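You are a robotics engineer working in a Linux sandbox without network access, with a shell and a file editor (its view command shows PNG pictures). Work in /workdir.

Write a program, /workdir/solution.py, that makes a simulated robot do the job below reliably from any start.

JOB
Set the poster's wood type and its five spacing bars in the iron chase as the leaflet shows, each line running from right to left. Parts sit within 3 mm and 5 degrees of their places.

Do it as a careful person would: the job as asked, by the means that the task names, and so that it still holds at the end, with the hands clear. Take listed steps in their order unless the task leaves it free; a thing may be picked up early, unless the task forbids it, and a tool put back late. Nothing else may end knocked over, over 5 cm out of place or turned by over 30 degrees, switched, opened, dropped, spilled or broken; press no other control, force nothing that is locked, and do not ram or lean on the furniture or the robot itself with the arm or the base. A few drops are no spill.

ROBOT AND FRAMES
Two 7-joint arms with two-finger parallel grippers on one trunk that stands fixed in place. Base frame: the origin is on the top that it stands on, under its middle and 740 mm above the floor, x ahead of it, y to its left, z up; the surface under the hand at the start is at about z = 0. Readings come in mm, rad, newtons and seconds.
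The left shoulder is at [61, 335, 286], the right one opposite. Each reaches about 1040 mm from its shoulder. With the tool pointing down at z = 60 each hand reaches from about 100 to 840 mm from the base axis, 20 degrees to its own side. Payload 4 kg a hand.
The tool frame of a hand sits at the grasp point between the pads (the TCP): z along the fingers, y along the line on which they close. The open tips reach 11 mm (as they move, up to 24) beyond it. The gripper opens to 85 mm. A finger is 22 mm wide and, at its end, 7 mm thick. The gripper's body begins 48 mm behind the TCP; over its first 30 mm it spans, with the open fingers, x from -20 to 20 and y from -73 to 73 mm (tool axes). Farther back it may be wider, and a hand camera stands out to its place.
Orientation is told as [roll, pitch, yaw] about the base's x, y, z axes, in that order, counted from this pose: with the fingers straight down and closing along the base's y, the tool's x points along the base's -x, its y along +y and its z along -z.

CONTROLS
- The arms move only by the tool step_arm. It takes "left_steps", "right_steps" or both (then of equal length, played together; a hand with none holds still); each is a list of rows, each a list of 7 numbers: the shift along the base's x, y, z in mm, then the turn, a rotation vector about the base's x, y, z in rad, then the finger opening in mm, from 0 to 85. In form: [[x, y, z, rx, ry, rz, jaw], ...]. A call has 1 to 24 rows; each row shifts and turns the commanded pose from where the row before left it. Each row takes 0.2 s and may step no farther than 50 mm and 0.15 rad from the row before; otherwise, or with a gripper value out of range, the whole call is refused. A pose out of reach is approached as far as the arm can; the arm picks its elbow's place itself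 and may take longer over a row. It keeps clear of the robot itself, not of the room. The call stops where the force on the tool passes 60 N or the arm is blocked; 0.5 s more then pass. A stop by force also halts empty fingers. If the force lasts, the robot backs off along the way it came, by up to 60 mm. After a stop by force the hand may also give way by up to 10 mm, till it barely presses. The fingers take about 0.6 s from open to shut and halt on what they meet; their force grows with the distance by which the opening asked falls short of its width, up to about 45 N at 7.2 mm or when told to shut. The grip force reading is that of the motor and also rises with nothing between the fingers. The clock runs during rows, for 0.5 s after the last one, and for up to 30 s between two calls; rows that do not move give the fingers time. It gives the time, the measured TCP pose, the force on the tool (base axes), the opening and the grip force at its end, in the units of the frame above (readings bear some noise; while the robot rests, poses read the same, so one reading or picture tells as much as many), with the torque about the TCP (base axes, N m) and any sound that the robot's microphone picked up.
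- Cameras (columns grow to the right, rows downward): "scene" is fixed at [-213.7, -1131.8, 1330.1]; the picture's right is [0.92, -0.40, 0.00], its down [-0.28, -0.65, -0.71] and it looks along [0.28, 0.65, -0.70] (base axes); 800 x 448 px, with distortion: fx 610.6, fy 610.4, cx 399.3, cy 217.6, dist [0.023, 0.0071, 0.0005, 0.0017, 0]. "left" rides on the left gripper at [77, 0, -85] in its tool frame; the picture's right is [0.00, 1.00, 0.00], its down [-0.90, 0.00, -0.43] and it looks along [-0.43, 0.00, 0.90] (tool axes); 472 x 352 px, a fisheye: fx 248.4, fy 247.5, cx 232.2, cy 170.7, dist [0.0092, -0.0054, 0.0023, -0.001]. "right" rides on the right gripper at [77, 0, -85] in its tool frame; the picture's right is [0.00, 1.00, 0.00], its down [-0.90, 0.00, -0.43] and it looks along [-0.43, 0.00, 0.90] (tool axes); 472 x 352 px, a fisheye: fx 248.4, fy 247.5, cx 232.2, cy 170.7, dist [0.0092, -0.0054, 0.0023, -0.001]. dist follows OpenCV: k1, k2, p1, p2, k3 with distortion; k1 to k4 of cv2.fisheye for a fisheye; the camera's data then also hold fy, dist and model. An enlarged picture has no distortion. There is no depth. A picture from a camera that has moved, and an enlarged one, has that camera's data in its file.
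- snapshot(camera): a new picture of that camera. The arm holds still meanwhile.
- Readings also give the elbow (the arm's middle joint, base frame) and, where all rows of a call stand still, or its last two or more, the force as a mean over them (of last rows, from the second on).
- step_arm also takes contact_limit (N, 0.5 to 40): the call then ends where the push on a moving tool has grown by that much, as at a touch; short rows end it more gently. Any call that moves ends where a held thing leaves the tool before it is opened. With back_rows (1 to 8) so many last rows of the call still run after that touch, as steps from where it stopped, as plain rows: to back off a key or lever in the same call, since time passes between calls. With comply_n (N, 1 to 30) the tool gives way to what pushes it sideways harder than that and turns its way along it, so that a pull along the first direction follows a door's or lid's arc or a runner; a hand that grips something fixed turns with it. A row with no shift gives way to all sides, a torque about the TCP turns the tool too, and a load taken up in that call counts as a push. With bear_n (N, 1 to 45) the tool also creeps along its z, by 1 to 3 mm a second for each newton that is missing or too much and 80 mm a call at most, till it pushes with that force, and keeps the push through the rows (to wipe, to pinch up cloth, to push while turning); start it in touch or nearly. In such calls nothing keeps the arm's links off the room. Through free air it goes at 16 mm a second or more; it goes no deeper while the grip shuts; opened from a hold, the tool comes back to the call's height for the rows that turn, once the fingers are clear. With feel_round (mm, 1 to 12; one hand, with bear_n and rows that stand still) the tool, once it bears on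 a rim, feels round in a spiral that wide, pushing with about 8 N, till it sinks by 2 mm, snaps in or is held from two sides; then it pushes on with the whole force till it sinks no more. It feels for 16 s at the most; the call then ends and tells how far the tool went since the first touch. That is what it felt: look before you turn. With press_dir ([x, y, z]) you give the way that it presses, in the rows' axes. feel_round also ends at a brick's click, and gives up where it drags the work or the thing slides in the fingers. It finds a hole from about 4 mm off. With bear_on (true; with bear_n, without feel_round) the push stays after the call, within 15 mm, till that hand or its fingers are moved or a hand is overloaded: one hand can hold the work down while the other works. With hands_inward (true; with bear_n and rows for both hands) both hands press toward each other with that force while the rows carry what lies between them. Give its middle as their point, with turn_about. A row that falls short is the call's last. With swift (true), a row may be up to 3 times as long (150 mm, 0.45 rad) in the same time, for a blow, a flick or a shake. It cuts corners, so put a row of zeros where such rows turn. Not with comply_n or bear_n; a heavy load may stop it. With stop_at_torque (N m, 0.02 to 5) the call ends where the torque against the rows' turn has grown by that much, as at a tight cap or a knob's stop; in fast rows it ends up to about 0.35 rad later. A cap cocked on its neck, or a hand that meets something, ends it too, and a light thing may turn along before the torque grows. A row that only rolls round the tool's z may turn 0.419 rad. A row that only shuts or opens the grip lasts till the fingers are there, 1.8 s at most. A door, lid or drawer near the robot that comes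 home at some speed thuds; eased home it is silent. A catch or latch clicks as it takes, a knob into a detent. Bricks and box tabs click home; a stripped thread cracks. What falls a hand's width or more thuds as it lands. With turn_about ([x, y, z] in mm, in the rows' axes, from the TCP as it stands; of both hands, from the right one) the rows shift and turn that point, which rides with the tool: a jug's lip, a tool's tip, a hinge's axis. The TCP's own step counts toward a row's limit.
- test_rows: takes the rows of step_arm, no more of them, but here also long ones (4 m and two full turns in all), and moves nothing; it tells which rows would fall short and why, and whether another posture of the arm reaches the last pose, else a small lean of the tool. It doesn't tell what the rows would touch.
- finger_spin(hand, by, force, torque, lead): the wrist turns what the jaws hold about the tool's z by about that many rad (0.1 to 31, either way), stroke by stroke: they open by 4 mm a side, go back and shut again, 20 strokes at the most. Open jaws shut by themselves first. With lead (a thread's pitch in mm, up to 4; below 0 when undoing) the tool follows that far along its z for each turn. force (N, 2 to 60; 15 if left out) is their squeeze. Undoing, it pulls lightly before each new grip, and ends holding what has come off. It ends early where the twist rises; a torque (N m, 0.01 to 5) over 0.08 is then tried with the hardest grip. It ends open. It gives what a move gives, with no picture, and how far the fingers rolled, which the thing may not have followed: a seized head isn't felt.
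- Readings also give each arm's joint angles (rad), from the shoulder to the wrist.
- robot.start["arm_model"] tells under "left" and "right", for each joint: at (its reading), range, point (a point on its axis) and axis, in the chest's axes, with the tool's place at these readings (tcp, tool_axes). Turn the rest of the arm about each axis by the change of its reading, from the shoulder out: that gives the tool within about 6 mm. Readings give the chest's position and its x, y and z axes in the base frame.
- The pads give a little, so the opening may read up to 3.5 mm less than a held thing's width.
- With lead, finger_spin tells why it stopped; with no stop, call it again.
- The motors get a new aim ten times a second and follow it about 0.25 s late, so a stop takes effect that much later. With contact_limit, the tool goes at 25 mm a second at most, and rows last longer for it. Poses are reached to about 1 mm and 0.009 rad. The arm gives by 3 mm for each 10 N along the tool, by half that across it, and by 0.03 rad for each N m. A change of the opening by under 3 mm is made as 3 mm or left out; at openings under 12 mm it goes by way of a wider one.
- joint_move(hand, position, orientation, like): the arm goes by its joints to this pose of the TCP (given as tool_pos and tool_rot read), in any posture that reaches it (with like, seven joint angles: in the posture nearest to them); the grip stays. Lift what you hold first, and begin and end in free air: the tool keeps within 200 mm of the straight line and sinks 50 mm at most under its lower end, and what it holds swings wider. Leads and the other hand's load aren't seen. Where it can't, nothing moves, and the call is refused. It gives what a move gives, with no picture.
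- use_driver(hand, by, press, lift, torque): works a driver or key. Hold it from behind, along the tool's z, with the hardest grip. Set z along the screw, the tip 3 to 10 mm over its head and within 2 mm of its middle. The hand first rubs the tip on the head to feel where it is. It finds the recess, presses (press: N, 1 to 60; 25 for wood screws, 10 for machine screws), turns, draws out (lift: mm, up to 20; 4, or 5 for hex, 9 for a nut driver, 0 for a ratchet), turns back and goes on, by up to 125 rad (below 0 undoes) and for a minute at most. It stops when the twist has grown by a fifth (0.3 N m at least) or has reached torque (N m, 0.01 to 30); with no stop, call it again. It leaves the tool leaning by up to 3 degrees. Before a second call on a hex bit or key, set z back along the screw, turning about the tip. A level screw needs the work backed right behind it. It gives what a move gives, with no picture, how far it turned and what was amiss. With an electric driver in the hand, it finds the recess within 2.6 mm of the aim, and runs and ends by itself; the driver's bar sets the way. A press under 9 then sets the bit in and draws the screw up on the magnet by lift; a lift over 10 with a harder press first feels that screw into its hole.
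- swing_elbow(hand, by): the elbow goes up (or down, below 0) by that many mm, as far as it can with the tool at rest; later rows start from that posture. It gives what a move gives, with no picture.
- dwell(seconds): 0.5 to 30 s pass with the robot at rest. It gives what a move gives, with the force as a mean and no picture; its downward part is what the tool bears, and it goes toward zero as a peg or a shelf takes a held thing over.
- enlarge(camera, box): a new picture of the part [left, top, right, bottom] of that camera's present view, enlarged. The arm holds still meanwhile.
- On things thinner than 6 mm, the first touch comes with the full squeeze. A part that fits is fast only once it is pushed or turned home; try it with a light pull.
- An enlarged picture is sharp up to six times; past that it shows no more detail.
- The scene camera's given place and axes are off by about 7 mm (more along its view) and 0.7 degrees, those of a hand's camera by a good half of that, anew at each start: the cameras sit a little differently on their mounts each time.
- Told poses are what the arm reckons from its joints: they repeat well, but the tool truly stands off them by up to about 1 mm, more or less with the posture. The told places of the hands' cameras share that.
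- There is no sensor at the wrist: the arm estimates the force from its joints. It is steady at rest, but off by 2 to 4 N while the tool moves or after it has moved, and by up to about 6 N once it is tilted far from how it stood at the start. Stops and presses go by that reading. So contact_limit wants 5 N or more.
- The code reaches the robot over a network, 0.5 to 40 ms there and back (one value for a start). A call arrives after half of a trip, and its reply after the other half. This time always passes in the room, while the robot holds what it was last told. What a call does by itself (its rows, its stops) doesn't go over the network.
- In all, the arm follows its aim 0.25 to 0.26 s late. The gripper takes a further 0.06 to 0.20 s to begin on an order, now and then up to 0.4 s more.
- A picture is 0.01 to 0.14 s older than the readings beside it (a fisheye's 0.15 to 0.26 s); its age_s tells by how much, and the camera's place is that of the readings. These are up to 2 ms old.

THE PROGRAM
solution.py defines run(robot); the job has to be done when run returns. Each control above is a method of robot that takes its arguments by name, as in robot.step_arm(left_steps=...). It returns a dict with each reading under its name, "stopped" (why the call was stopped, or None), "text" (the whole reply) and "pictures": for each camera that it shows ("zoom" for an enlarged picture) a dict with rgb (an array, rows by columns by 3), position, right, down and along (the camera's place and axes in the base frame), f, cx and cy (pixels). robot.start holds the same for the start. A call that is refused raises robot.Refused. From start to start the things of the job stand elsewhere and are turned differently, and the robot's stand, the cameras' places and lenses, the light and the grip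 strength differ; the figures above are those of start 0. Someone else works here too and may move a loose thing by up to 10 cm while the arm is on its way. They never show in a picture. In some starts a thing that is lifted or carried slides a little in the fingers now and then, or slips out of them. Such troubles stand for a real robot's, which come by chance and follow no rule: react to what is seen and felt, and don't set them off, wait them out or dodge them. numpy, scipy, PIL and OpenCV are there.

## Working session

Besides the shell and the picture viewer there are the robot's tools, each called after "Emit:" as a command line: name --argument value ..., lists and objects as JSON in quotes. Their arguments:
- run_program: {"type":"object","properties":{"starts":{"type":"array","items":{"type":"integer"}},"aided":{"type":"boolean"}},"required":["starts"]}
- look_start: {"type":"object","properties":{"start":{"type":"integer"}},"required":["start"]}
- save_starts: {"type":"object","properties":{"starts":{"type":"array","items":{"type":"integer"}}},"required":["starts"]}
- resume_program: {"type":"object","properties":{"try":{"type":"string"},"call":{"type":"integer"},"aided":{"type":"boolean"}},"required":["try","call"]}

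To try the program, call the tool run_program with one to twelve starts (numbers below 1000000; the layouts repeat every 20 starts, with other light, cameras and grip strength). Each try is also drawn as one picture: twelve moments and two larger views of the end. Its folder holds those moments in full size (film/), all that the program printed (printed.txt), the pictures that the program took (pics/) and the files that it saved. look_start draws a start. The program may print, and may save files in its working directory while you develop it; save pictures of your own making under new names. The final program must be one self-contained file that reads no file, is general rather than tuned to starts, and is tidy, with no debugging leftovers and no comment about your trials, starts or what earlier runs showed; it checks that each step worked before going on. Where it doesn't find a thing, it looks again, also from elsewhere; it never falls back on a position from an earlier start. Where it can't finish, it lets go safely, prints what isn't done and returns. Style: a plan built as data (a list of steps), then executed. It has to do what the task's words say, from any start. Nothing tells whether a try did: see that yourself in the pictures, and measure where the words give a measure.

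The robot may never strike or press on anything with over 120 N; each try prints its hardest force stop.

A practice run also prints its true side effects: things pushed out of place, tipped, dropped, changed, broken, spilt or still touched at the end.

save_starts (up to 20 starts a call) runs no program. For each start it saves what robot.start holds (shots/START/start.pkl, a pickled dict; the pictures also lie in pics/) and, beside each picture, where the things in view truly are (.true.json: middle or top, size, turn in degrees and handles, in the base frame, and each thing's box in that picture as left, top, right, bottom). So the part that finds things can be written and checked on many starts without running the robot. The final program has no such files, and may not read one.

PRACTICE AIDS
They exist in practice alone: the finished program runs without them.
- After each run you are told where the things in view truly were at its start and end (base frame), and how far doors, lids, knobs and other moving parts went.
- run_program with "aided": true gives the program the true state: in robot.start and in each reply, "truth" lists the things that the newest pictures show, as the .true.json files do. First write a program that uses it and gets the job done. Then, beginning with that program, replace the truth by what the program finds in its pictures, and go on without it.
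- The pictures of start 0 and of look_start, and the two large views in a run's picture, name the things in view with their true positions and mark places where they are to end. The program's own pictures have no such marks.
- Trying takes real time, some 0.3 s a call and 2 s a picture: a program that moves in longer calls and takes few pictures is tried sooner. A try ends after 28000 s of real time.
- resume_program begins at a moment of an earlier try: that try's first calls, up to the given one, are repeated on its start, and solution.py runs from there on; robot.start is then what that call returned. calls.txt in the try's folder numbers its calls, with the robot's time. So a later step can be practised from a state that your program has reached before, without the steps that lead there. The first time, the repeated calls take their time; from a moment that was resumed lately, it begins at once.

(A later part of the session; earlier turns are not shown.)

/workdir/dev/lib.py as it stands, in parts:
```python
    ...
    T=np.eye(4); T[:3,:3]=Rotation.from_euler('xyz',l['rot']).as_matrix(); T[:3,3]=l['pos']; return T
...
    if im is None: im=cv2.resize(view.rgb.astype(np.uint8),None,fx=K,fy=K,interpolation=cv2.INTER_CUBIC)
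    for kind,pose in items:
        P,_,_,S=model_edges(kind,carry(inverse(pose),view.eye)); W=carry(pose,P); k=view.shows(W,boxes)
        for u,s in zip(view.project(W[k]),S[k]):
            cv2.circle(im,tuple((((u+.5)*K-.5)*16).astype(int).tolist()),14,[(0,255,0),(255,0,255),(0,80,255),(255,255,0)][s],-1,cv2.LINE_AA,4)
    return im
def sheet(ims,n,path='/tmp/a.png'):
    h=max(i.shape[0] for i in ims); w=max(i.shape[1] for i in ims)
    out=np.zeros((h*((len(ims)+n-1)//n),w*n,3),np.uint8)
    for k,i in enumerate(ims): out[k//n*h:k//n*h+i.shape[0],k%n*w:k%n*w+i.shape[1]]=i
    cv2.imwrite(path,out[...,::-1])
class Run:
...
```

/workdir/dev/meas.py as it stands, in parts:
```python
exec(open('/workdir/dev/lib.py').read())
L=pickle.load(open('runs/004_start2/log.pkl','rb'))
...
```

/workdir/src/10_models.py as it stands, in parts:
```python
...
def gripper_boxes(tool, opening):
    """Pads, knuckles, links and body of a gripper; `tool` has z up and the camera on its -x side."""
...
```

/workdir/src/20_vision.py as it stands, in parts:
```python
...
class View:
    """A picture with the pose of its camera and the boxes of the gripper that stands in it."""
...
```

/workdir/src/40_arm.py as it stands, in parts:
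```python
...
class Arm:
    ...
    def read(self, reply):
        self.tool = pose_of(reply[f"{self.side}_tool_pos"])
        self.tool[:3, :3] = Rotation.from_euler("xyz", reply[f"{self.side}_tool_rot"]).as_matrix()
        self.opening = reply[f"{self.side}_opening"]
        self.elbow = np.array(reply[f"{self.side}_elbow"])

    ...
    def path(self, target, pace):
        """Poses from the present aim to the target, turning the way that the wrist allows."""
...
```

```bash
        self.chase = level(*solution.x[6:])

    def fit_chase(self, view, boxes=()):
        """Where this picture shows the chase."""
        others = [box for box in self.boxes()[4:]] + list(boxes)
        fit = fit_part([view], "chase", self.chase, (1.5, 1.5, 1, 0.003, 0.003, 0.008), others)
        if fit.quality < 0.6:
            raise Trouble("the chase isn't where it was")
        self.chase = level(*fit.pose[:3, 3], yaw_of(fit.pose))
        return fit.pose

    def inspect(self, arm):
        """Look at the chase from above and measure all that has been set in it. Returns what is missing."""
        arm.travel(self.vantage(arm), self.travel_height())
        arm.set_jaw(OPEN)
        view = arm.shoot(around("chase", self.chase, 8)).view()
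        chase = self.fit_chase(view)
        missing = []
        for step, pose in self.placed.items():
            guess = level(*pose[:2, 3], CHASE_FLOOR, yaw_of(pose))
            fit = fit_part([view], step.kind, chase @ guess, (1.2, 1.2, 0.1, 0.001, 0.001, 0.03), self.chase_boxes(step))
            if fit.quality < (0.6 if step.kind in GLYPHS else 0.35):
                missing.append(step)
            else:
                self.placed[step] = inverse(chase) @ fit.pose
        return missing

    def error(self, step):
        """How far a set part is from its place, and by what angle."""
        pose = self.placed[step]
        return np.linalg.norm(pose[:2, 3] - (step.x, step.y)), abs(wrap(yaw_of(pose), np.pi))

    # ------------------------------------------------------------ choosing grips

    def free_for(self, tool, opening, without=None):
        """Whether the gripper has room at this pose."""
        hand = gripper_boxes(tool, opening)
        near = [box for box in self.boxes(without) if np.linalg.norm(box[0][:2, 3] - tool[:2, 3]) < 260]
        return not any(overlap(own, box, 1.0) for own in hand for box in near)

    def facing(self, part):
        """A part that looks the same both ways round is taken the way that needs the least turn."""
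        if part.kind in SYMMETRIC and abs(wrap(yaw_of(part.pose) - yaw_of(self.chase))) > np.pi / 2:
            part.pose = part.pose @ level(0, 0, 0, np.pi)

    def setting_grips(self, step, pose, without):
        """The grips that take a part from this pose straight to its place, the best first."""
        kind = step.kind
        axis = 0 if kind == "short bar" else 1
        depth = TYPE_DEPTH if kind in GLYPHS else BAR_DEPTH
        # The pads must not stand out to the right of a narrow block, where its neighbour is.
        shift = min(0.0, (SIZE[kind][0] - PAD_WIDTH) / 2 - 1.5) if kind in GLYPHS else 0.0
        rated = []
        for arm in self.arms:
            for sign in (1, -1):
                hold = hold_for(kind, axis, sign, depth, shift)
                take, put = pose @ hold, self.chase @ self.slot(step) @ hold
                stand = self.chase @ pose_of((*(-STANDOFF * np.array(step.toward)), 0)) @ self.slot(step) @ hold
                if (arm.reaches(take, raised(take, 40), put, raised(put, 40), stand)
                        and self.free_for(take, SIZE[kind][axis] + 10, without)):
                    stretch = max(np.linalg.norm(arm.wrist(tool)) for tool in (take, put))
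                    cost = stretch + 60 * (arm is not self.busy) + 80 * (sign < 0)
                    rated.append((cost, Grip(arm, hold, SIZE[kind][axis])))
        return sorted(rated, key=lambda pair: pair[0])

    def free_spots(self, part):
        """Poses on the board where this part can be put down with room all round, the roomiest first."""
        kind = part.kind
        x, y = np.meshgrid(np.arange(*WORK_AREA[:2], 20.0), np.arange(*WORK_AREA[2:], 20.0))
        spots = np.stack([x.ravel(), y.ravel(), np.full(x.size, self.board_z)], axis=1)
        room = np.array([cv2.pointPolygonTest(self.board, (px, py), True) + 20 for px, py, _ in spots])
        for pose, low, high in self.boxes(part) + [box_of("chase", self.chase)]:
            local = carry(inverse(pose), spots)
            room = np.minimum(room, np.linalg.norm(np.maximum(np.maximum(low - local, local - high), 0), axis=1))
        order = np.argsort(-room)
        return [level(*spots[i], yaw_of(self.chase)) for i in order if room[i] > np.hypot(*SIZE[kind][:2]) / 2 + 12]

    def moving_grips(self, part):
        """Every firm grip by which an arm can lift this part where it lies, the most upright first."""
        axes = {"short bar": (0,), "long bar": (1,)}.get(part.kind, (1, 0))
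        for lean in (0, 0.15, -0.15, 0.3, -0.3, 0.45, -0.45):
            for axis in axes:
                for arm in sorted(self.arms, key=lambda arm: np.linalg.norm(arm.shoulder - part.middle)):
                    for sign in (1, -1):
                        hold = hold_for(part.kind, axis, sign, SIZE[part.kind][2] - 8, 0, lean)
                        take = part.pose @ hold
                        width = SIZE[part.kind][axis]
                        if arm.reaches(take, raised(take, 40)) and self.free_for(take, width + 10, part):
                            yield Grip(arm, hold, width)

    # ------------------------------------------------------------ taking and putting down

    def take(self, part, grip):
        """Look at the part from close by, grip it and lift it."""
        arm = self.use(grip.arm)
        arm.jaw = grip.width + 14
        arm.travel(raised(part.pose @ grip.hold, 60), self.travel_height(), rest=2)
        view = arm.shoot(around(part.kind, part.pose, 12)).view()
        fit = fit_part([view], part.kind, part.pose, (2, 2, 1, 0.003, 0.003, 0.04), self.boxes(part))
        if fit.quality < 0.7:
            raise Trouble(f"the {part.kind} isn't where it was")
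        part.pose = level(*fit.pose[:3, 3], yaw_of(fit.pose))
        tool = part.pose @ grip.hold
        arm.jaw = grip.width + 10
        arm.move(raised(tool, 22))
        if not arm.move(tool, pace=5, touch=TOUCH + 2):
            raise Trouble(f"a finger met something beside the {part.kind}")
        arm.set_jaw(grip.width - SQUEEZE)
        if abs(arm.opening - grip.width + 0.7) > 3:
            arm.let_go(10)
            raise Trouble(f"the fingers didn't close on the {part.kind}")
        arm.holding = grip.width
        grip.hold = inverse(part.pose) @ arm.tool
        self.loose.remove(part)
        arm.move(raised(arm.aim, self.carry_height(part.kind, grip) - arm.aim[2, 3]), pace=15)

    def carry_height(self, kind, grip):
        turned = grip.arm.tool @ inverse(grip.hold)
        return self.travel_height(grip.arm.tool[2, 3] - corners_of(box_of(kind, turned))[:, 2].min())

    def look_in_hand(self, kind, grip):
        """Measure how the part sits between the fingers."""
        arm = grip.arm
        guess = arm.tool @ inverse(grip.hold)
        view = arm.shoot(around(kind, guess, 8)).view()
        closing = np.abs(grip.hold[:3, 1]) > 0.7
        spread = np.r_[np.where(closing, 0.8, 1.5), np.where(closing, 0.03 if kind in GLYPHS else 0.01, 0.006)]
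        fit = fit_part([view], kind, guess, spread)
        if fit.quality < 0.6:
            raise Trouble(f"the {kind} has shifted in the fingers")
        grip.hold = inverse(fit.pose) @ arm.tool

    def put_down(self, kind, grip, spot):
        arm = grip.arm
        tool = spot @ grip.hold
        arm.travel(raised(tool, 14), self.carry_height(kind, grip))
        arm.move(raised(tool, -3), pace=2, touch=TOUCH)
        self.loose.append(Part(kind, spot))
        arm.let_go(10)
        arm.move(raised(arm.aim, 45), pace=20)

    def bring_in_reach(self, part, step):
        """Move a part to a free spot from which one arm can set it."""
        spots = [spot for spot in self.free_spots(part)[:40] if self.setting_grips(step, spot, part)]
        for grip in self.moving_grips(part):
            for spot in spots:
                if grip.arm.reaches(spot @ grip.hold, raised(spot @ grip.hold, 40)):
                    self.take(part, grip)
                    self.put_down(part.kind, grip, spot)
                    return
        raise Trouble(f"no grip reaches the {part.kind}")

    # ------------------------------------------------------------ setting

    def span_between(self, left, right):
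        """The X of the faces that two set parts turn to each other."""
        faces = [corners_of(box_of(step.kind, self.placed[step]))[:, 0] for step in (left, right)]
        return np.sort(faces[0])[4:].mean(), np.sort(faces[1])[:4].mean()

    def hover(self, step, grip, over):
        """Hold the part over a pose in the chase; see it and the chase from there. Returns the chase's pose."""
        arm = grip.arm
        height = self.carry_height(step.kind, grip)
        tool = self.chase @ over @ grip.hold
        arm.travel(raised(tool, height - tool[2, 3]), height, rest=2)
        self.look_in_hand(step.kind, grip)
        return self.fit_chase(arm.shoot().view(), [box_of(step.kind, arm.tool @ inverse(grip.hold))])

    def set_bar(self, step, grip):
        """Lower a bar, one end first, a finger's thickness short of its place."""
        arm, toward = grip.arm, np.array(step.toward, float)
        lengthwise = np.array([abs(toward[1]), abs(toward[0]), 0])
        length = SIZE[step.kind] @ lengthwise
        ends = (-CHASE_WELL[1] / 2, CHASE_WELL[1] / 2) if step.kind == "short bar" else self.span_between(PLAN[1], PLAN[0])
        play = np.clip((ends[1] - ends[0] - length) / 2, 0.3, 1.0)
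        centre = np.r_[(step.x, step.y) - STANDOFF * toward, CHASE_FLOOR] + lengthwise * np.mean(ends)
        chase = self.hover(step, grip, pose_of(centre))
        hinge = pose_of(lengthwise * length / 2)

        def tool(shift, height, slope=0.0):
            dipped = hinge @ pose_of(turn=np.cross((0, 0, 1), lengthwise) * slope) @ inverse(hinge)
            return chase @ pose_of(centre + lengthwise * shift + (0, 0, height)) @ dipped @ grip.hold

        slope, rim = 8 / length, SIZE["chase"][2] - CHASE_FLOOR
        arm.move(tool(-2.5, rim + 3, slope))
        arm.settle(tool(-2.5, rim + 3, slope), 0.5)
        way = tool(-2.5, rim - 4, slope), tool(play, rim - 4, slope), tool(play, rim - 4), tool(0, 4)
        if not arm.move(*way, pace=2, touch=TOUCH + 3):
            raise Trouble(f"the {step.kind} caught on the way in")
        self.seat(step, grip, chase, tool(0, -1))

    def set_type(self, step, grip):
        """Lower a block a little clear of its neighbours, then close it up to its place."""
        arm = grip.arm
        x, y, clear = step.x + step.bias, step.y, np.array([-2.0, -2.0])
        if step.last:
            x, clear[0] = np.mean(self.span_between(PLAN[1], PLAN[PLAN.index(step) - 1])), 0
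        elif PLAN[PLAN.index(step) + 1].last:
            clear[0] = -1.5
        if step.y < 0:
            y, clear[1] = step.y + GAP, 0
        chase = self.hover(step, grip, level(x, y, CHASE_FLOOR))

        def tool(offset, height):
            return chase @ level(x + offset[0], y + offset[1], CHASE_FLOOR + height) @ grip.hold

        tips = corners_of(gripper_boxes(inverse(chase) @ tool((0, 0), 0), grip.width)[1])[:, 2].min()
        lowest = max(-0.5, CHASE_FLOOR + SIZE["long bar"][2] + 0.3 - tips)
        arm.move(tool(clear, TYPE_HEIGHT + 1))
        arm.settle(tool(clear, TYPE_HEIGHT + 1))
        if not arm.move(tool(clear, lowest + 2), pace=3, touch=TOUCH):
            raise Trouble(f"the {step.kind} caught on the way in")
        if clear.any():
            arm.move(tool((0, 0), lowest + 2), pace=1, touch=TOUCH + 3)
        self.seat(step, grip, chase, tool((0, 0), lowest))

    def seat(self, step, grip, chase, tool):
        """Lower the part the last bit, let go and lift the fingers clear."""
        arm = grip.arm
        arm.move(tool, pace=1.5, touch=TOUCH)
        pose = inverse(chase) @ arm.tool @ inverse(grip.hold)
        if pose[2, 3] > CHASE_FLOOR + 5:
            raise Trouble(f"the {step.kind} didn't go down")
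        self.placed[step] = pose
        arm.let_go(5)
        arm.move(raised(arm.aim, 20), pace=10)

    def push_home(self, step, arm):
        """Slide a bar to its place with the back of a finger."""
        toward = np.array([*step.toward, 0.0])
        now = self.placed[step][:3, 3] * (1, 1, 0)
        home = now + toward * (toward[:2] @ ((step.x, step.y) - now[:2]) + (3 * GAP if step.x == step.y == 0 else GAP))
        back = BAR / 2 + FINGER_THICKNESS
        yaw = wrap(yaw_of(inverse(self.chase) @ arm.aim))
        yaw = round(yaw / (np.pi / 2)) * np.pi / 2

        def tool(point, height):
            return self.chase @ level(point[0], point[1], CHASE_FLOOR + height + tip_reach(0), yaw)

        start = now - toward * (back + 4)
        arm.set_jaw(0)
        arm.move(tool(start, TYPE_HEIGHT + 3))
        if not arm.move(tool(start, 6), pace=5, touch=TOUCH + 2):
            raise Trouble(f"no room for a finger beside the {step.kind}")
        arm.move(tool(home - toward * (back - 0.5), 6), pace=1.5, touch=TOUCH)
        self.placed[step] = level(home[0], home[1], CHASE_FLOOR)
        arm.move(tool(home - toward * (back + 3), 6), tool(home - toward * (back + 3), TYPE_HEIGHT + 5), pace=12)

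    def work_on(self, step):
        """Take the next action toward having this step done."""
        parts = [part for part in self.loose if part.kind == step.kind]
        if not parts:
            raise Trouble(f"no {step.kind} is in view")
        options = []
        for part in parts:
            self.facing(part)
            options += [(cost, part, grip) for cost, grip in self.setting_grips(step, part.pose, part)]
        if not options:
            self.bring_in_reach(parts[0], step)
            return
        _, part, grip = min(options, key=lambda option: option[0])
        self.take(part, grip)
        if step.kind in GLYPHS:
            self.set_type(step, grip)
        else:
            self.set_bar(step, grip)
            self.push_home(step, grip.arm)
        missing = self.inspect(grip.arm)
        if missing:
            raise Trouble(f"not seen in the chase: {', '.join(map(str, missing))}")

    def execute(self):
        self.set_up()
        for step in PLAN:
            while step not in self.placed:
                self.work_on(step)
        for arm in self.arms:
            self.park(arm)


def run(robot):
    Job(robot).execute()
EOF
cat > dev/tail.py <<'EOF'


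# ---- development logging
import pickle, traceback, time as _time
_LOG = open("dev.txt", "w")
_SHOTS, _FITS = [], []
def _say(*a):
    print(*a, file=_LOG, flush=True)
def _p(T):
    return "[%.1f %.1f %.1f | %.1f %.1f %.1f]" % (*T[:3, 3], *np.degrees(turn_of(T)))
_CLK = [0.0, 0]
_fit0 = fit_part
def fit_part(views, kind, guess, spread, boxes=(), search=None, **kw):
    import sys
    f = _fit0(views, kind, guess, spread, boxes, search, **kw)
    who = sys._getframe(1).f_code.co_name
    if who not in ("find_parts", "find_chase", "find_tumbled") and not who.startswith("<"):
        _FITS.append(dict(who=who, kind=kind, guess=guess, spread=spread, boxes=list(boxes), pose=f.pose, q=f.quality, shot=len(_SHOTS) - 1, cam=views[0].pose, call=_CLK[1]))
        if who != "inspect" or f.quality < 0.75:
            _say("   fit", who, kind, "shot", len(_SHOTS) - 1, "q%.2f" % f.quality, _p(inverse(guess) @ f.pose))
    return f
_send0, _shoot0 = Arm.send, Arm.shoot
def _send(self, rows, **o):
    r = _send0(self, rows, **o); _CLK[0] = r["clock"]; _CLK[1] += 1
    F = np.array(r[self.side + "_ft_force"])
    if r["stopped"] or np.linalg.norm(F) > 5:
        _say("   send", _CLK[1], self.side, _p(self.tool), "F", F, "open", self.opening, (r["stopped"] or "")[:110])
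    extra = [l for l in r["text"].splitlines() if not l.startswith(("left_", "right_", "clock", "chest", "stopped", "left joints", "right joints"))]
    if extra: _say("   text", _CLK[1], extra)
    return r
def _shoot(self, points=None):
    s = _shoot0(self, points); _CLK[1] += 1
    _SHOTS.append(dict(side=self.side, picture={k: v for k, v in s.picture.items() if k != "rgb"}, tool=s.tool, opening=s.opening, mount=self.mount, call=_CLK[1], elbow=self.elbow))
    return s
Arm.send, Arm.shoot = _send, _shoot
def _wrap(name):
    f0 = getattr(Job, name)
    def f(self, *a, **k):
        def d(x):
            return x.side if isinstance(x, Arm) else f"{x.kind}{_p(x.pose)}" if isinstance(x, Part) else f"{x.arm.side}{_p(x.hold)}" if isinstance(x, Grip) else _p(x) if isinstance(x, np.ndarray) and x.shape == (4, 4) else str(x)[:60]
        if name != "list_parts": _say(f"t={_CLK[0]:.0f} c={_CLK[1]}", name, *[d(x) for x in a])
        try:
            r = f0(self, *a, **k)
        except Trouble as e:
            _say("   TROUBLE", name, e); raise
        if name == "inspect":
            _say("   set:", " ".join("%s(%.1f,%.1f,%.1f)" % (s.kind[0] if len(s.kind) > 1 else s.kind, p[0, 3] - s.x, p[1, 3] - s.y, np.degrees(wrap(yaw_of(p), np.pi))) for s, p in self.placed.items()), "elbow", a[0].elbow)
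        if name == "list_parts":
            _say("   parts", len(self.loose), " ".join("%s(%.0f,%.0f,%.0f,%.0f)" % (p.kind, *p.pose[:3, 3], np.degrees(yaw_of(p.pose))) for p in self.loose))
        if name == "calibrate":
            _say("   mount", _p(a[0].mount), "chase", _p(self.chase))
        if name == "seat":
            s = a[0]; _say("   seat", _p(inverse(self.slot(s)) @ self.placed[s]))
        return r
    setattr(Job, name, f)
for _n in ("calibrate", "list_parts", "survey", "work_on", "take", "put_down", "inspect", "seat", "push_home", "recover", "correct", "turn_over", "lift_out"):
    if hasattr(Job, _n): _wrap(_n)
_run0 = run
def run(robot):
    t0 = _time.time()
    try:
        _run0(robot)
    except Exception:
        _say(traceback.format_exc()); print(traceback.format_exc()[-400:])
    _say("END t=%.0f calls=%d real=%.0f" % (_CLK[0], _CLK[1], _time.time() - t0))
    pickle.dump(dict(shots=_SHOTS, fits=_FITS), open("dev.pkl", "wb"))
EOF
cat > build.sh <<'EOF'
#!/bin/bash
# ./build.sh [dev]
cd /workdir; cat src/*.py > solution.py; [ "$1" = dev ] && cat dev/tail.py >> solution.py; python3 -c "import ast;ast.parse(open('solution.py').read())"; wc -l solution.py
EOF
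chmod +x build.sh; sed -i "s/for f in ('10_models','20_vision')/for f in sorted(x[:-3] for x in os.listdir('\/workdir\/src') if x.endswith('.py'))/" dev/lib.py; ./build.sh dev
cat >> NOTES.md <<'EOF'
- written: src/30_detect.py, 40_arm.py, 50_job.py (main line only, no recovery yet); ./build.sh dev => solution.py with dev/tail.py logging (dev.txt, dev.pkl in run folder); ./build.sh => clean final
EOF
```

```text
1189 solution.py
```

Emit:
run_program --starts '[2]'

```text
start 2: the program ran to its end; ended at 118 s after 63 calls; force stops 0; side effects: none; picture: runs/009_start2/film.png
truly, at the start (base frame, mm): iron type chase middle [260.0, 128.0, 23.0], turned -90.0 degrees; short spacing bar middle [285.0, 296.0, 20.0], turned -90.0 degrees; short spacing bar middle [285.0, -152.0, 20.0], turned -90.0 degrees; long spacing bar middle [385.0, 128.0, 20.0], turned -90.0 degrees; long spacing bar middle [433.0, 128.0, 20.0], turned -90.0 degrees; long spacing bar middle [180.0, -272.0, 20.0], turned -90.0 degrees; letter a block middle [250.0, -285.0, 24.0], turned -90.0 degrees; letter t block middle [327.0, 431.0, 24.0], turned -90.0 degrees; letter e block middle [327.0, 363.0, 24.0], turned -90.0 degrees; letter l block middle [250.0, -217.0, 24.0], turned -90.0 degrees; letter i block middle [404.0, -285.0, 24.0], turned -90.0 degrees; letter e block middle [250.0, 431.0, 24.0], turned -90.0 degrees; letter r block middle [250.0, 363.0, 24.0], turned -90.0 degrees; letter o block middle [327.0, -217.0, 24.0], turned -90.0 degrees; letter u block middle [404.0, 363.0, 24.0], turned -90.0 degrees; letter v block middle [250.0, -353.0, 24.0], turned -90.0 degrees
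truly, at the end (base frame, mm): iron type chase middle [260.0, 128.0, 23.0], turned -90.0 degrees; short spacing bar middle [285.0, 296.0, 20.0], turned -90.0 degrees; short spacing bar middle [260.0, 27.0, 25.0], turned -90.0 degrees; long spacing bar middle [385.0, 128.0, 20.0], turned -90.0 degrees; long spacing bar middle [433.0, 128.0, 20.0], turned -90.0 degrees; long spacing bar middle [180.0, -272.0, 20.0], turned -90.0 degrees; letter a block middle [250.0, -285.0, 24.0], turned -90.0 degrees; letter t block middle [327.0, 431.0, 24.0], turned -90.0 degrees; letter e block middle [327.0, 363.0, 24.0], turned -90.0 degrees; letter l block middle [250.0, -217.0, 24.0], turned -90.0 degrees; letter i block middle [404.0, -285.0, 24.0], turned -90.0 degrees; letter e block middle [250.0, 431.0, 24.0], turned -90.0 degrees; letter r block middle [250.0, 363.0, 24.0], turned -90.0 degrees; letter o block middle [327.0, -217.0, 24.0], turned -90.0 degrees; letter u block middle [404.0, 363.0, 24.0], turned -90.0 degrees; letter v block middle [250.0, -353.0, 24.0], turned -90.0 degrees
66, in f
    r = f0(self, *a, **k)
  File "solution.py", line 1109, in work_on
    missing = self.inspect(grip.arm)
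  File "solution.py", line 1166, in f
    r = f0(self, *a, **k)
  File "solution.py", line 858, in inspect
    chase = self.fit_chase(view)
  File "solution.py", line 849, in fit_chase
    raise Trouble("the chase isn't where it was")
<run_path>.Trouble: the chase isn't where it was
```

```bash
cd /workdir; d=$(ls -d runs/* | tail -1); echo $d; cut -c1-420 $d/dev.txt | head -70
```

```text
runs/009_start2
t=27 c=15 calibrate right
   fit sight chase shot 6 q1.00 [-0.7 0.8 4.0 | -0.2 0.3 -0.7]
   fit sight chase shot 7 q1.00 [-0.5 -5.1 0.9 | -0.4 0.1 0.1]
   fit sight chase shot 8 q1.00 [0.5 -0.1 -1.1 | -0.4 0.1 -0.2]
   send 23 right [257.9 130.6 38.8 | -0.1 0.1 -90.4] F [-1.  -0.8  2.1] open 45.2 stopped in row 13 (right hand): the force on the tool changed by as much as was asked; the commanded pose now 
   fit sight chase shot 9 q1.00 [-14.3 0.6 -0.4 | -0.3 0.3 -0.0]
   mount [-71.4 -2.2 87.7 | 113.6 113.2 25.9] chase [257.9 130.2 11.9 | -0.0 -0.0 -90.4]
t=52 c=28 calibrate left
   fit sight chase shot 10 q1.00 [4.9 3.6 -5.1 | 0.1 -0.3 0.8]
   fit sight chase shot 11 q1.00 [-5.6 0.9 0.8 | 0.3 0.0 -0.1]
   fit sight chase shot 12 q1.00 [1.4 -0.3 -1.1 | 0.2 -0.0 0.2]
   send 36 left [262.0 129.0 38.8 | 0.0 0.0 -89.9] F [-0.5 -0.6  1.1] open 45.2 stopped in row 12 (left hand): the force on the tool changed by as much as was asked; the commanded pose now l
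   fit sight chase shot 13 q1.00 [0.2 -0.4 0.3 | 0.1 0.1 -0.1]
   mount [-76.4 -1.3 90.3 | 113.3 112.8 25.4] chase [259.7 127.6 11.8 | 0.0 0.0 -89.9]
   parts 18 short bar(283,-154,11,89) short bar(284,295,12,90) L(248,-219,12,-90) V(248,-355,12,-90) T(324,-288,12,-90) I(401,-288,11,90) O(325,-220,11,90) long bar(433,128,12,90) R(325,-355,11,-90) R(250,362,12,-90) E(402,-220,12,-90) long bar(385,131,13,90) A(247,-287,12,-91) !(405,431,12,-90) T(327,430,12,-90) E(250,430,11,-90) I(448,-106,11,-0) I(448,-64,11,-1)
t=68 c=38 work_on short bar at (100, 0)
t=68 c=38 take short bar[283.0 -154.2 11.1 | 0.0 0.0 -90.5] right[0.0 0.0 31.3 | 0.0 0.0 -90.0]
   fit take short bar shot 14 q0.71 [-4.7 -0.7 0.6 | -0.0 -0.0 0.0]
   fit look_in_hand short bar shot 15 q0.70 [-1.8 -0.3 -1.4 | -0.0 -0.0 -0.1]
   fit fit_chase chase shot 16 q1.00 [-3.0 -1.6 -0.1 | -0.0 0.1 -0.5]
t=102 c=52 seat short bar at (100, 0) right[2.2 -0.5 32.6 | -0.2 0.1 -89.9] [258.1 130.6 11.7 | 0.0 0.0 -90.4] [257.1 40.1 48.2 | 0.1 -0.3 179.7]
   seat [-11.7 -0.6 -1.0 | -0.2 -0.1 -0.1]
t=106 c=55 push_home short bar at (100, 0) right
   send 59 right [257.8 47.5 47.1 | -0.4 -0.2 179.8] F [-1.4  1.5 -0.2] open 0.0 stopped in row 12 (right hand): the force on the tool changed by as much as was asked; the commanded pose now 
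t=113 c=60 inspect right
   fit fit_chase chase shot 17 q0.59 [-0.1 0.0 0.6 | -0.0 0.1 -0.0]
   TROUBLE inspect the chase isn't where it was
   TROUBLE work_on the chase isn't where it was
Traceback (most recent call last):
  File "solution.py", line 1185, in run
    _run0(robot)
    ~~~~~^^^^^^^
  File "solution.py", line 1123, in run
    Job(robot).execute()
    ~~~~~~~~~~~~~~~~~~^^
  File "solution.py", line 1117, in execute
    self.work_on(step)
    ~~~~~~~~~~~~^^^^^^
  File "solution.py", line 1166, in f
    r = f0(self, *a, **k)
  File "solution.py", line 1109, in work_on
    missing = self.inspect(grip.arm)
  File "solution.py", line 1166, in f
    r = f0(self, *a, **k)
  File "solution.py", line 858, in inspect
    chase = self.fit_chase(view)
  File "solution.py", line 849, in fit_chase
    raise Trouble("the chase isn't where it was")
<run_path>.Trouble: the chase isn't where it was

END t=118 calls=63 real=110
```

```bash
cd /workdir; cat >> dev/lib.py <<'EOF'
class Run:
    def __init__(self,d):
        self.d=d if os.path.isdir(d) else glob.glob(f'/workdir/runs/{d}*')[0]
        D=pickle.load(open(self.d+'/dev.pkl','rb')); self.shots,self.fits=D['shots'],D['fits']
        self.files=[f for f in sorted(glob.glob(self.d+'/pics/*.png'),key=lambda f:int(os.path.basename(f).split('_')[0])) if not os.path.basename(f).startswith('000')]
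    def view(self,i,mount=None):
        s=self.shots[i]; p=dict(s['picture']); p['rgb']=cv2.imread(self.files[i])[...,::-1]
        return View(p,s['tool']@(s['mount'] if mount is None else mount),gripper_boxes(s['tool'],s['opening']))
    def mount(self,side): return [s['mount'] for s in self.shots if s['side']==side][-1]
    def show(self,ids,K=1,n=4,path='/tmp/a.png'):
        ims=[]
        for i in ids:
            v=self.view(i); im=cv2.resize(v.rgb.astype(np.uint8),None,fx=K,fy=K,interpolation=cv2.INTER_CUBIC)
            for f in self.fits:
                if f['shot']==i: im=draw(v,[(f['kind'],f['pose'])],K,f['boxes'],im)
            cv2.putText(im,str(i),(4,18),0,.6,(255,255,255),2); ims.append(im)
        sheet(ims,n,path)
EOF
python3 - <<'EOF'
s=open('/workdir/dev/lib.py').read()
s=s.replace("def draw(view,items,K=2,boxes=()):\n    im=cv2.resize","def draw(view,items,K=2,boxes=(),im=None):\n    if im is None: im=cv2.resize")
open('/workdir/dev/lib.py','w').write(s)
EOF
python3 - <<'EOF'
exec(open('/workdir/dev/lib.py').read())
R=Run('009'); print(len(R.files),len(R.shots))
R.show([0,1,3,4,9,14,15,17])
EOF
```

```text
18 18
```

View /tmp/a.png

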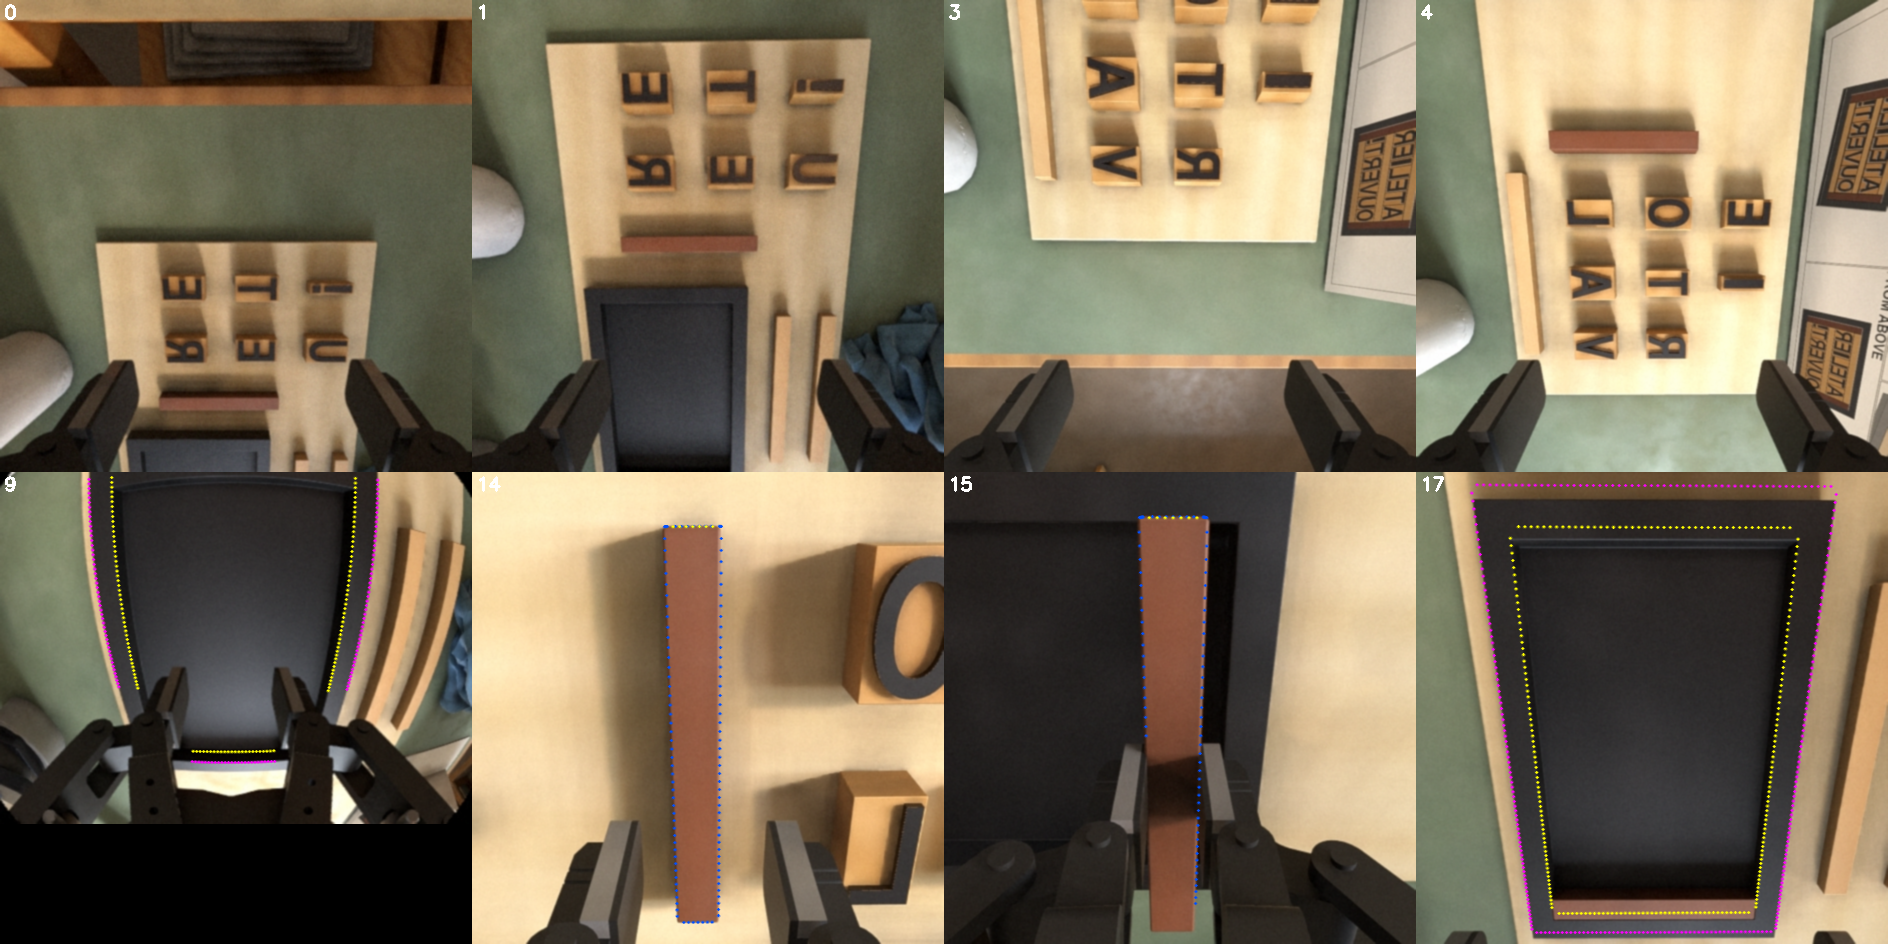

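```bash
cd /workdir; ls; cat build.sh; wc -l src/* dev/*; cat src/10_models.py
```

```text
build.sh
dev
pics
runs
shots
solution.py
src
start0
#!/bin/bash
# ./build.sh [dev]
cd /workdir; cat src/*.py > solution.py; [ "$1" = dev ] && cat dev/tail.py >> solution.py; python3 -c "import ast;ast.parse(open('solution.py').read())"; wc -l solution.py
   147 src/10_models.py
   200 src/20_vision.py
   130 src/30_detect.py
   170 src/40_arm.py
   476 src/50_job.py
    24 dev/cal0.py
     0 dev/cal2_left.pkl
     1 dev/cal2_right.pkl
  2442 dev/glyph_raw.pkl
    42 dev/glyphs.py
    36 dev/lib.py
    28 dev/meas.py
    66 dev/tail.py
  3762 total
"""Set a poster's wood type and spacing bars in the iron chase, as the leaflet shows.

Lengths are in mm, angles in rad, poses are 4x4 matrices in the base frame. A part's own frame
lies in the middle of its foot: X to the reader's right, Y to the top of the poster, Z up.
"""
from dataclasses import dataclass

import cv2
import numpy as np
from scipy.optimize import least_squares
from scipy.spatial.transform import Rotation

# ---------------------------------------------------------------- the parts

TYPE_WIDTH = {"A": 33.7, "T": 26.7, "E": 25.7, "L": 24.7, "I": 15.7, "R": 28.7, "O": 29.7, "U": 27.7, "V": 30.7,
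              "!": 11.7}
TYPE_LENGTH, TYPE_BODY, TYPE_HEIGHT = 45.0, 21.0, 24.0
BAR, GAP = 15.75, 0.5
SIZE = {"chase": (249.0, 171.0, 21.0), "short bar": (BAR, 138.7, 16.0), "long bar": (183.8, BAR, 16.0),
        **{kind: (width, TYPE_LENGTH, TYPE_BODY) for kind, width in TYPE_WIDTH.items()}}
CHASE_WELL, CHASE_FLOOR = (217.3, 139.7), 5.0
SYMMETRIC = ("chase", "short bar", "long bar", "I", "O")


def arc(centre_y, half_x, half_y, start, end):
    """Points on a slightly squared ellipse, from one angle to another in degrees."""
    angles = np.radians(np.linspace(start, end, abs(end - start) // 15 + 1))
    x, y = (np.sign(v) * np.abs(v) ** 0.9 for v in (np.cos(angles), np.sin(angles)))
    return list(zip(half_x * x, centre_y + half_y * y))


# The mirrored faces of the type; the ink lies to the left of each outline.
GLYPHS = {
    "A": [[(14.8, -20), (3.6, 20), (-3.6, 20), (-14.8, -20), (-8.8, -20), (-5.9, -9.8), (5.9, -9.8), (8.8, -20)],
          [(-4.3, -3.4), (0, 13.3), (4.3, -3.4)]],
    "T": [[(-2.85, -20), (2.85, -20), (2.85, 13.6), (11.5, 13.6), (11.5, 20), (-11.5, 20), (-11.5, 13.6),
           (-2.85, 13.6)]],
    "E": [[(11, -20), (11, 20), (-10, 20), (-10, 13.6), (5.3, 13.6), (5.3, 3.4), (-8.9, 3.4), (-8.9, -3),
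           (5.3, -3), (5.3, -13.6), (-11, -13.6), (-11, -20)]],
    "L": [[(-10.5, -20), (10.5, -20), (10.5, 20), (4.7, 20), (4.7, -13.6), (-10.5, -13.6)]],
    "I": [[(4.5, -20), (4.5, 20), (-4.5, 20), (-4.5, -20)]],
    "R": [[(12.4, -20), (12.4, 20), (-1, 20), (-6.2, 18.9), (-8.5, 17.3), (-10.3, 14.2), (-11.2, 11), (-11.2, 7),
           (-10.5, 3), (-8.4, -1.1), (-5.5, -3.6), (-12.4, -20), (-6.4, -20), (-0.2, -4.9), (6.7, -4.9), (6.7, -20)],
          [(6.6, 1.7), (-1, 1.7), (-3.9, 2.7), (-5.3, 4.8), (-5.3, 10.3), (-4.2, 12.3), (-1.2, 13.6), (6.6, 13.6)]],
    "O": [arc(0, 13, 19.9, 0, 345), arc(0, 7.6, 13.7, 345, 0)],
    "U": [arc(-6, 11.85, 13.9, 180, 360) + [(11.85, 20), (6.3, 20)] + arc(-5, 6.3, 8.6, 360, 180)
          + [(-6.3, 20), (-11.85, 20)]],
    "V": [[(-2.9, -20), (2.9, -20), (13.4, 20), (7.5, 20), (0, -12.5), (-7.5, 20), (-13.4, 20)]],
    "!": [[(3.9, -20), (3.9, -12.3), (-3.9, -12.3), (-3.9, -20)], [(3.2, -8.1), (4, 20), (-4, 20), (-3.2, -8.1)]],
}


def height_of(kind):
    return TYPE_HEIGHT if kind in GLYPHS else SIZE[kind][2]


def inked(kind, points):
    """Which of these XY points of a type block lie on its raised letter."""
    inside = np.zeros(points.shape[:-1], bool)
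    x, y = points[..., 0], points[..., 1]
    for outline in GLYPHS[kind]:
        for (x0, y0), (x1, y1) in zip(outline, outline[1:] + outline[:1]):
            if y0 != y1:
                inside ^= ((y0 > y) != (y1 > y)) & (x < x0 + (y - y0) * (x1 - x0) / (y1 - y0))
    return inside


# ---------------------------------------------------------------- poses


def pose_of(position=(0, 0, 0), turn=(0, 0, 0)):
    pose = np.eye(4)
    pose[:3, :3] = Rotation.from_rotvec(turn).as_matrix()
    pose[:3, 3] = position
    return pose


def level(x, y, z, yaw=0.0):
    return pose_of((x, y, z), (0, 0, yaw))


def carry(pose, points):
    return np.asarray(points, float) @ pose[:3, :3].T + pose[:3, 3]


def inverse(pose):
    return np.linalg.inv(pose)


def turn_of(pose):
    return Rotation.from_matrix(pose[:3, :3]).as_rotvec()


def yaw_of(pose):
    return float(np.arctan2(pose[1, 0] - pose[0, 1], pose[0, 0] + pose[1, 1]))


def tilt_of(pose):
    return float(np.arccos(np.clip(pose[2, 2], -1, 1)))


def wrap(angle, period=2 * np.pi):
    return (angle + period / 2) % period - period / 2


def box_of(kind, pose):
    """A part's bounds as (pose, low corner, high corner)."""
    x, y, _ = SIZE[kind]
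    return pose, np.array([-x / 2, -y / 2, 0]), np.array([x / 2, y / 2, height_of(kind)])


def corners_of(box):
    pose, low, high = box
    return carry(pose, [(x, y, z) for x in (low[0], high[0]) for y in (low[1], high[1]) for z in (low[2], high[2])])


def overlap(first, second, margin=0.0):
    """Whether two boxes come within about `margin` of each other (separating axes)."""
    a, b = first[0][:3, :3].T, second[0][:3, :3].T
    axes = np.vstack([a, b, np.cross(a[:, None], b[None]).reshape(-1, 3)])
    lengths = np.linalg.norm(axes, axis=1)
    axes = axes[lengths > 0.05] / lengths[lengths > 0.05, None]
    p, q = corners_of(first) @ axes.T, corners_of(second) @ axes.T
    return bool(np.all((p.min(0) < q.max(0) + margin) & (q.min(0) < p.max(0) + margin)))


def rim_boxes(pose):
    (x, y, z), (well_x, well_y) = SIZE["chase"], CHASE_WELL
    spans = [(-x, -y, -well_x, y), (well_x, -y, x, y), (-x, -y, x, -well_y), (-x, well_y, x, y)]
    return [(pose, np.array([x0 / 2, y0 / 2, 0]), np.array([x1 / 2, y1 / 2, z])) for x0, y0, x1, y1 in spans]


def tip_reach(opening):
    """How far the finger tips reach beyond the TCP."""
    return float(np.interp(opening, (0, 16, 30, 45, 52, 65, 85), (24, 24.3, 23.7, 21.9, 20.6, 17.7, 11.3)))


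def gripper_boxes(tool, opening):
    """Pads, knuckles, links and body of a gripper; `tool` has z up and the camera on its -x side."""
    half, tip = opening / 2, -tip_reach(opening)
    boxes = [(tool, np.array([-20, -75, 48]), np.array([20, 75, 78]))]
    for x, y0, y1, z in ((11, half, half + 7.5, tip), (14, half, half + 16, tip + 24), (20, half - 2, 75, tip + 34)):
        boxes += [(tool, np.array([-x, y0, z]), np.array([x, y1, 48])),
                  (tool, np.array([-x, -y1, z]), np.array([x, -y0, 48]))]
    return boxes
```

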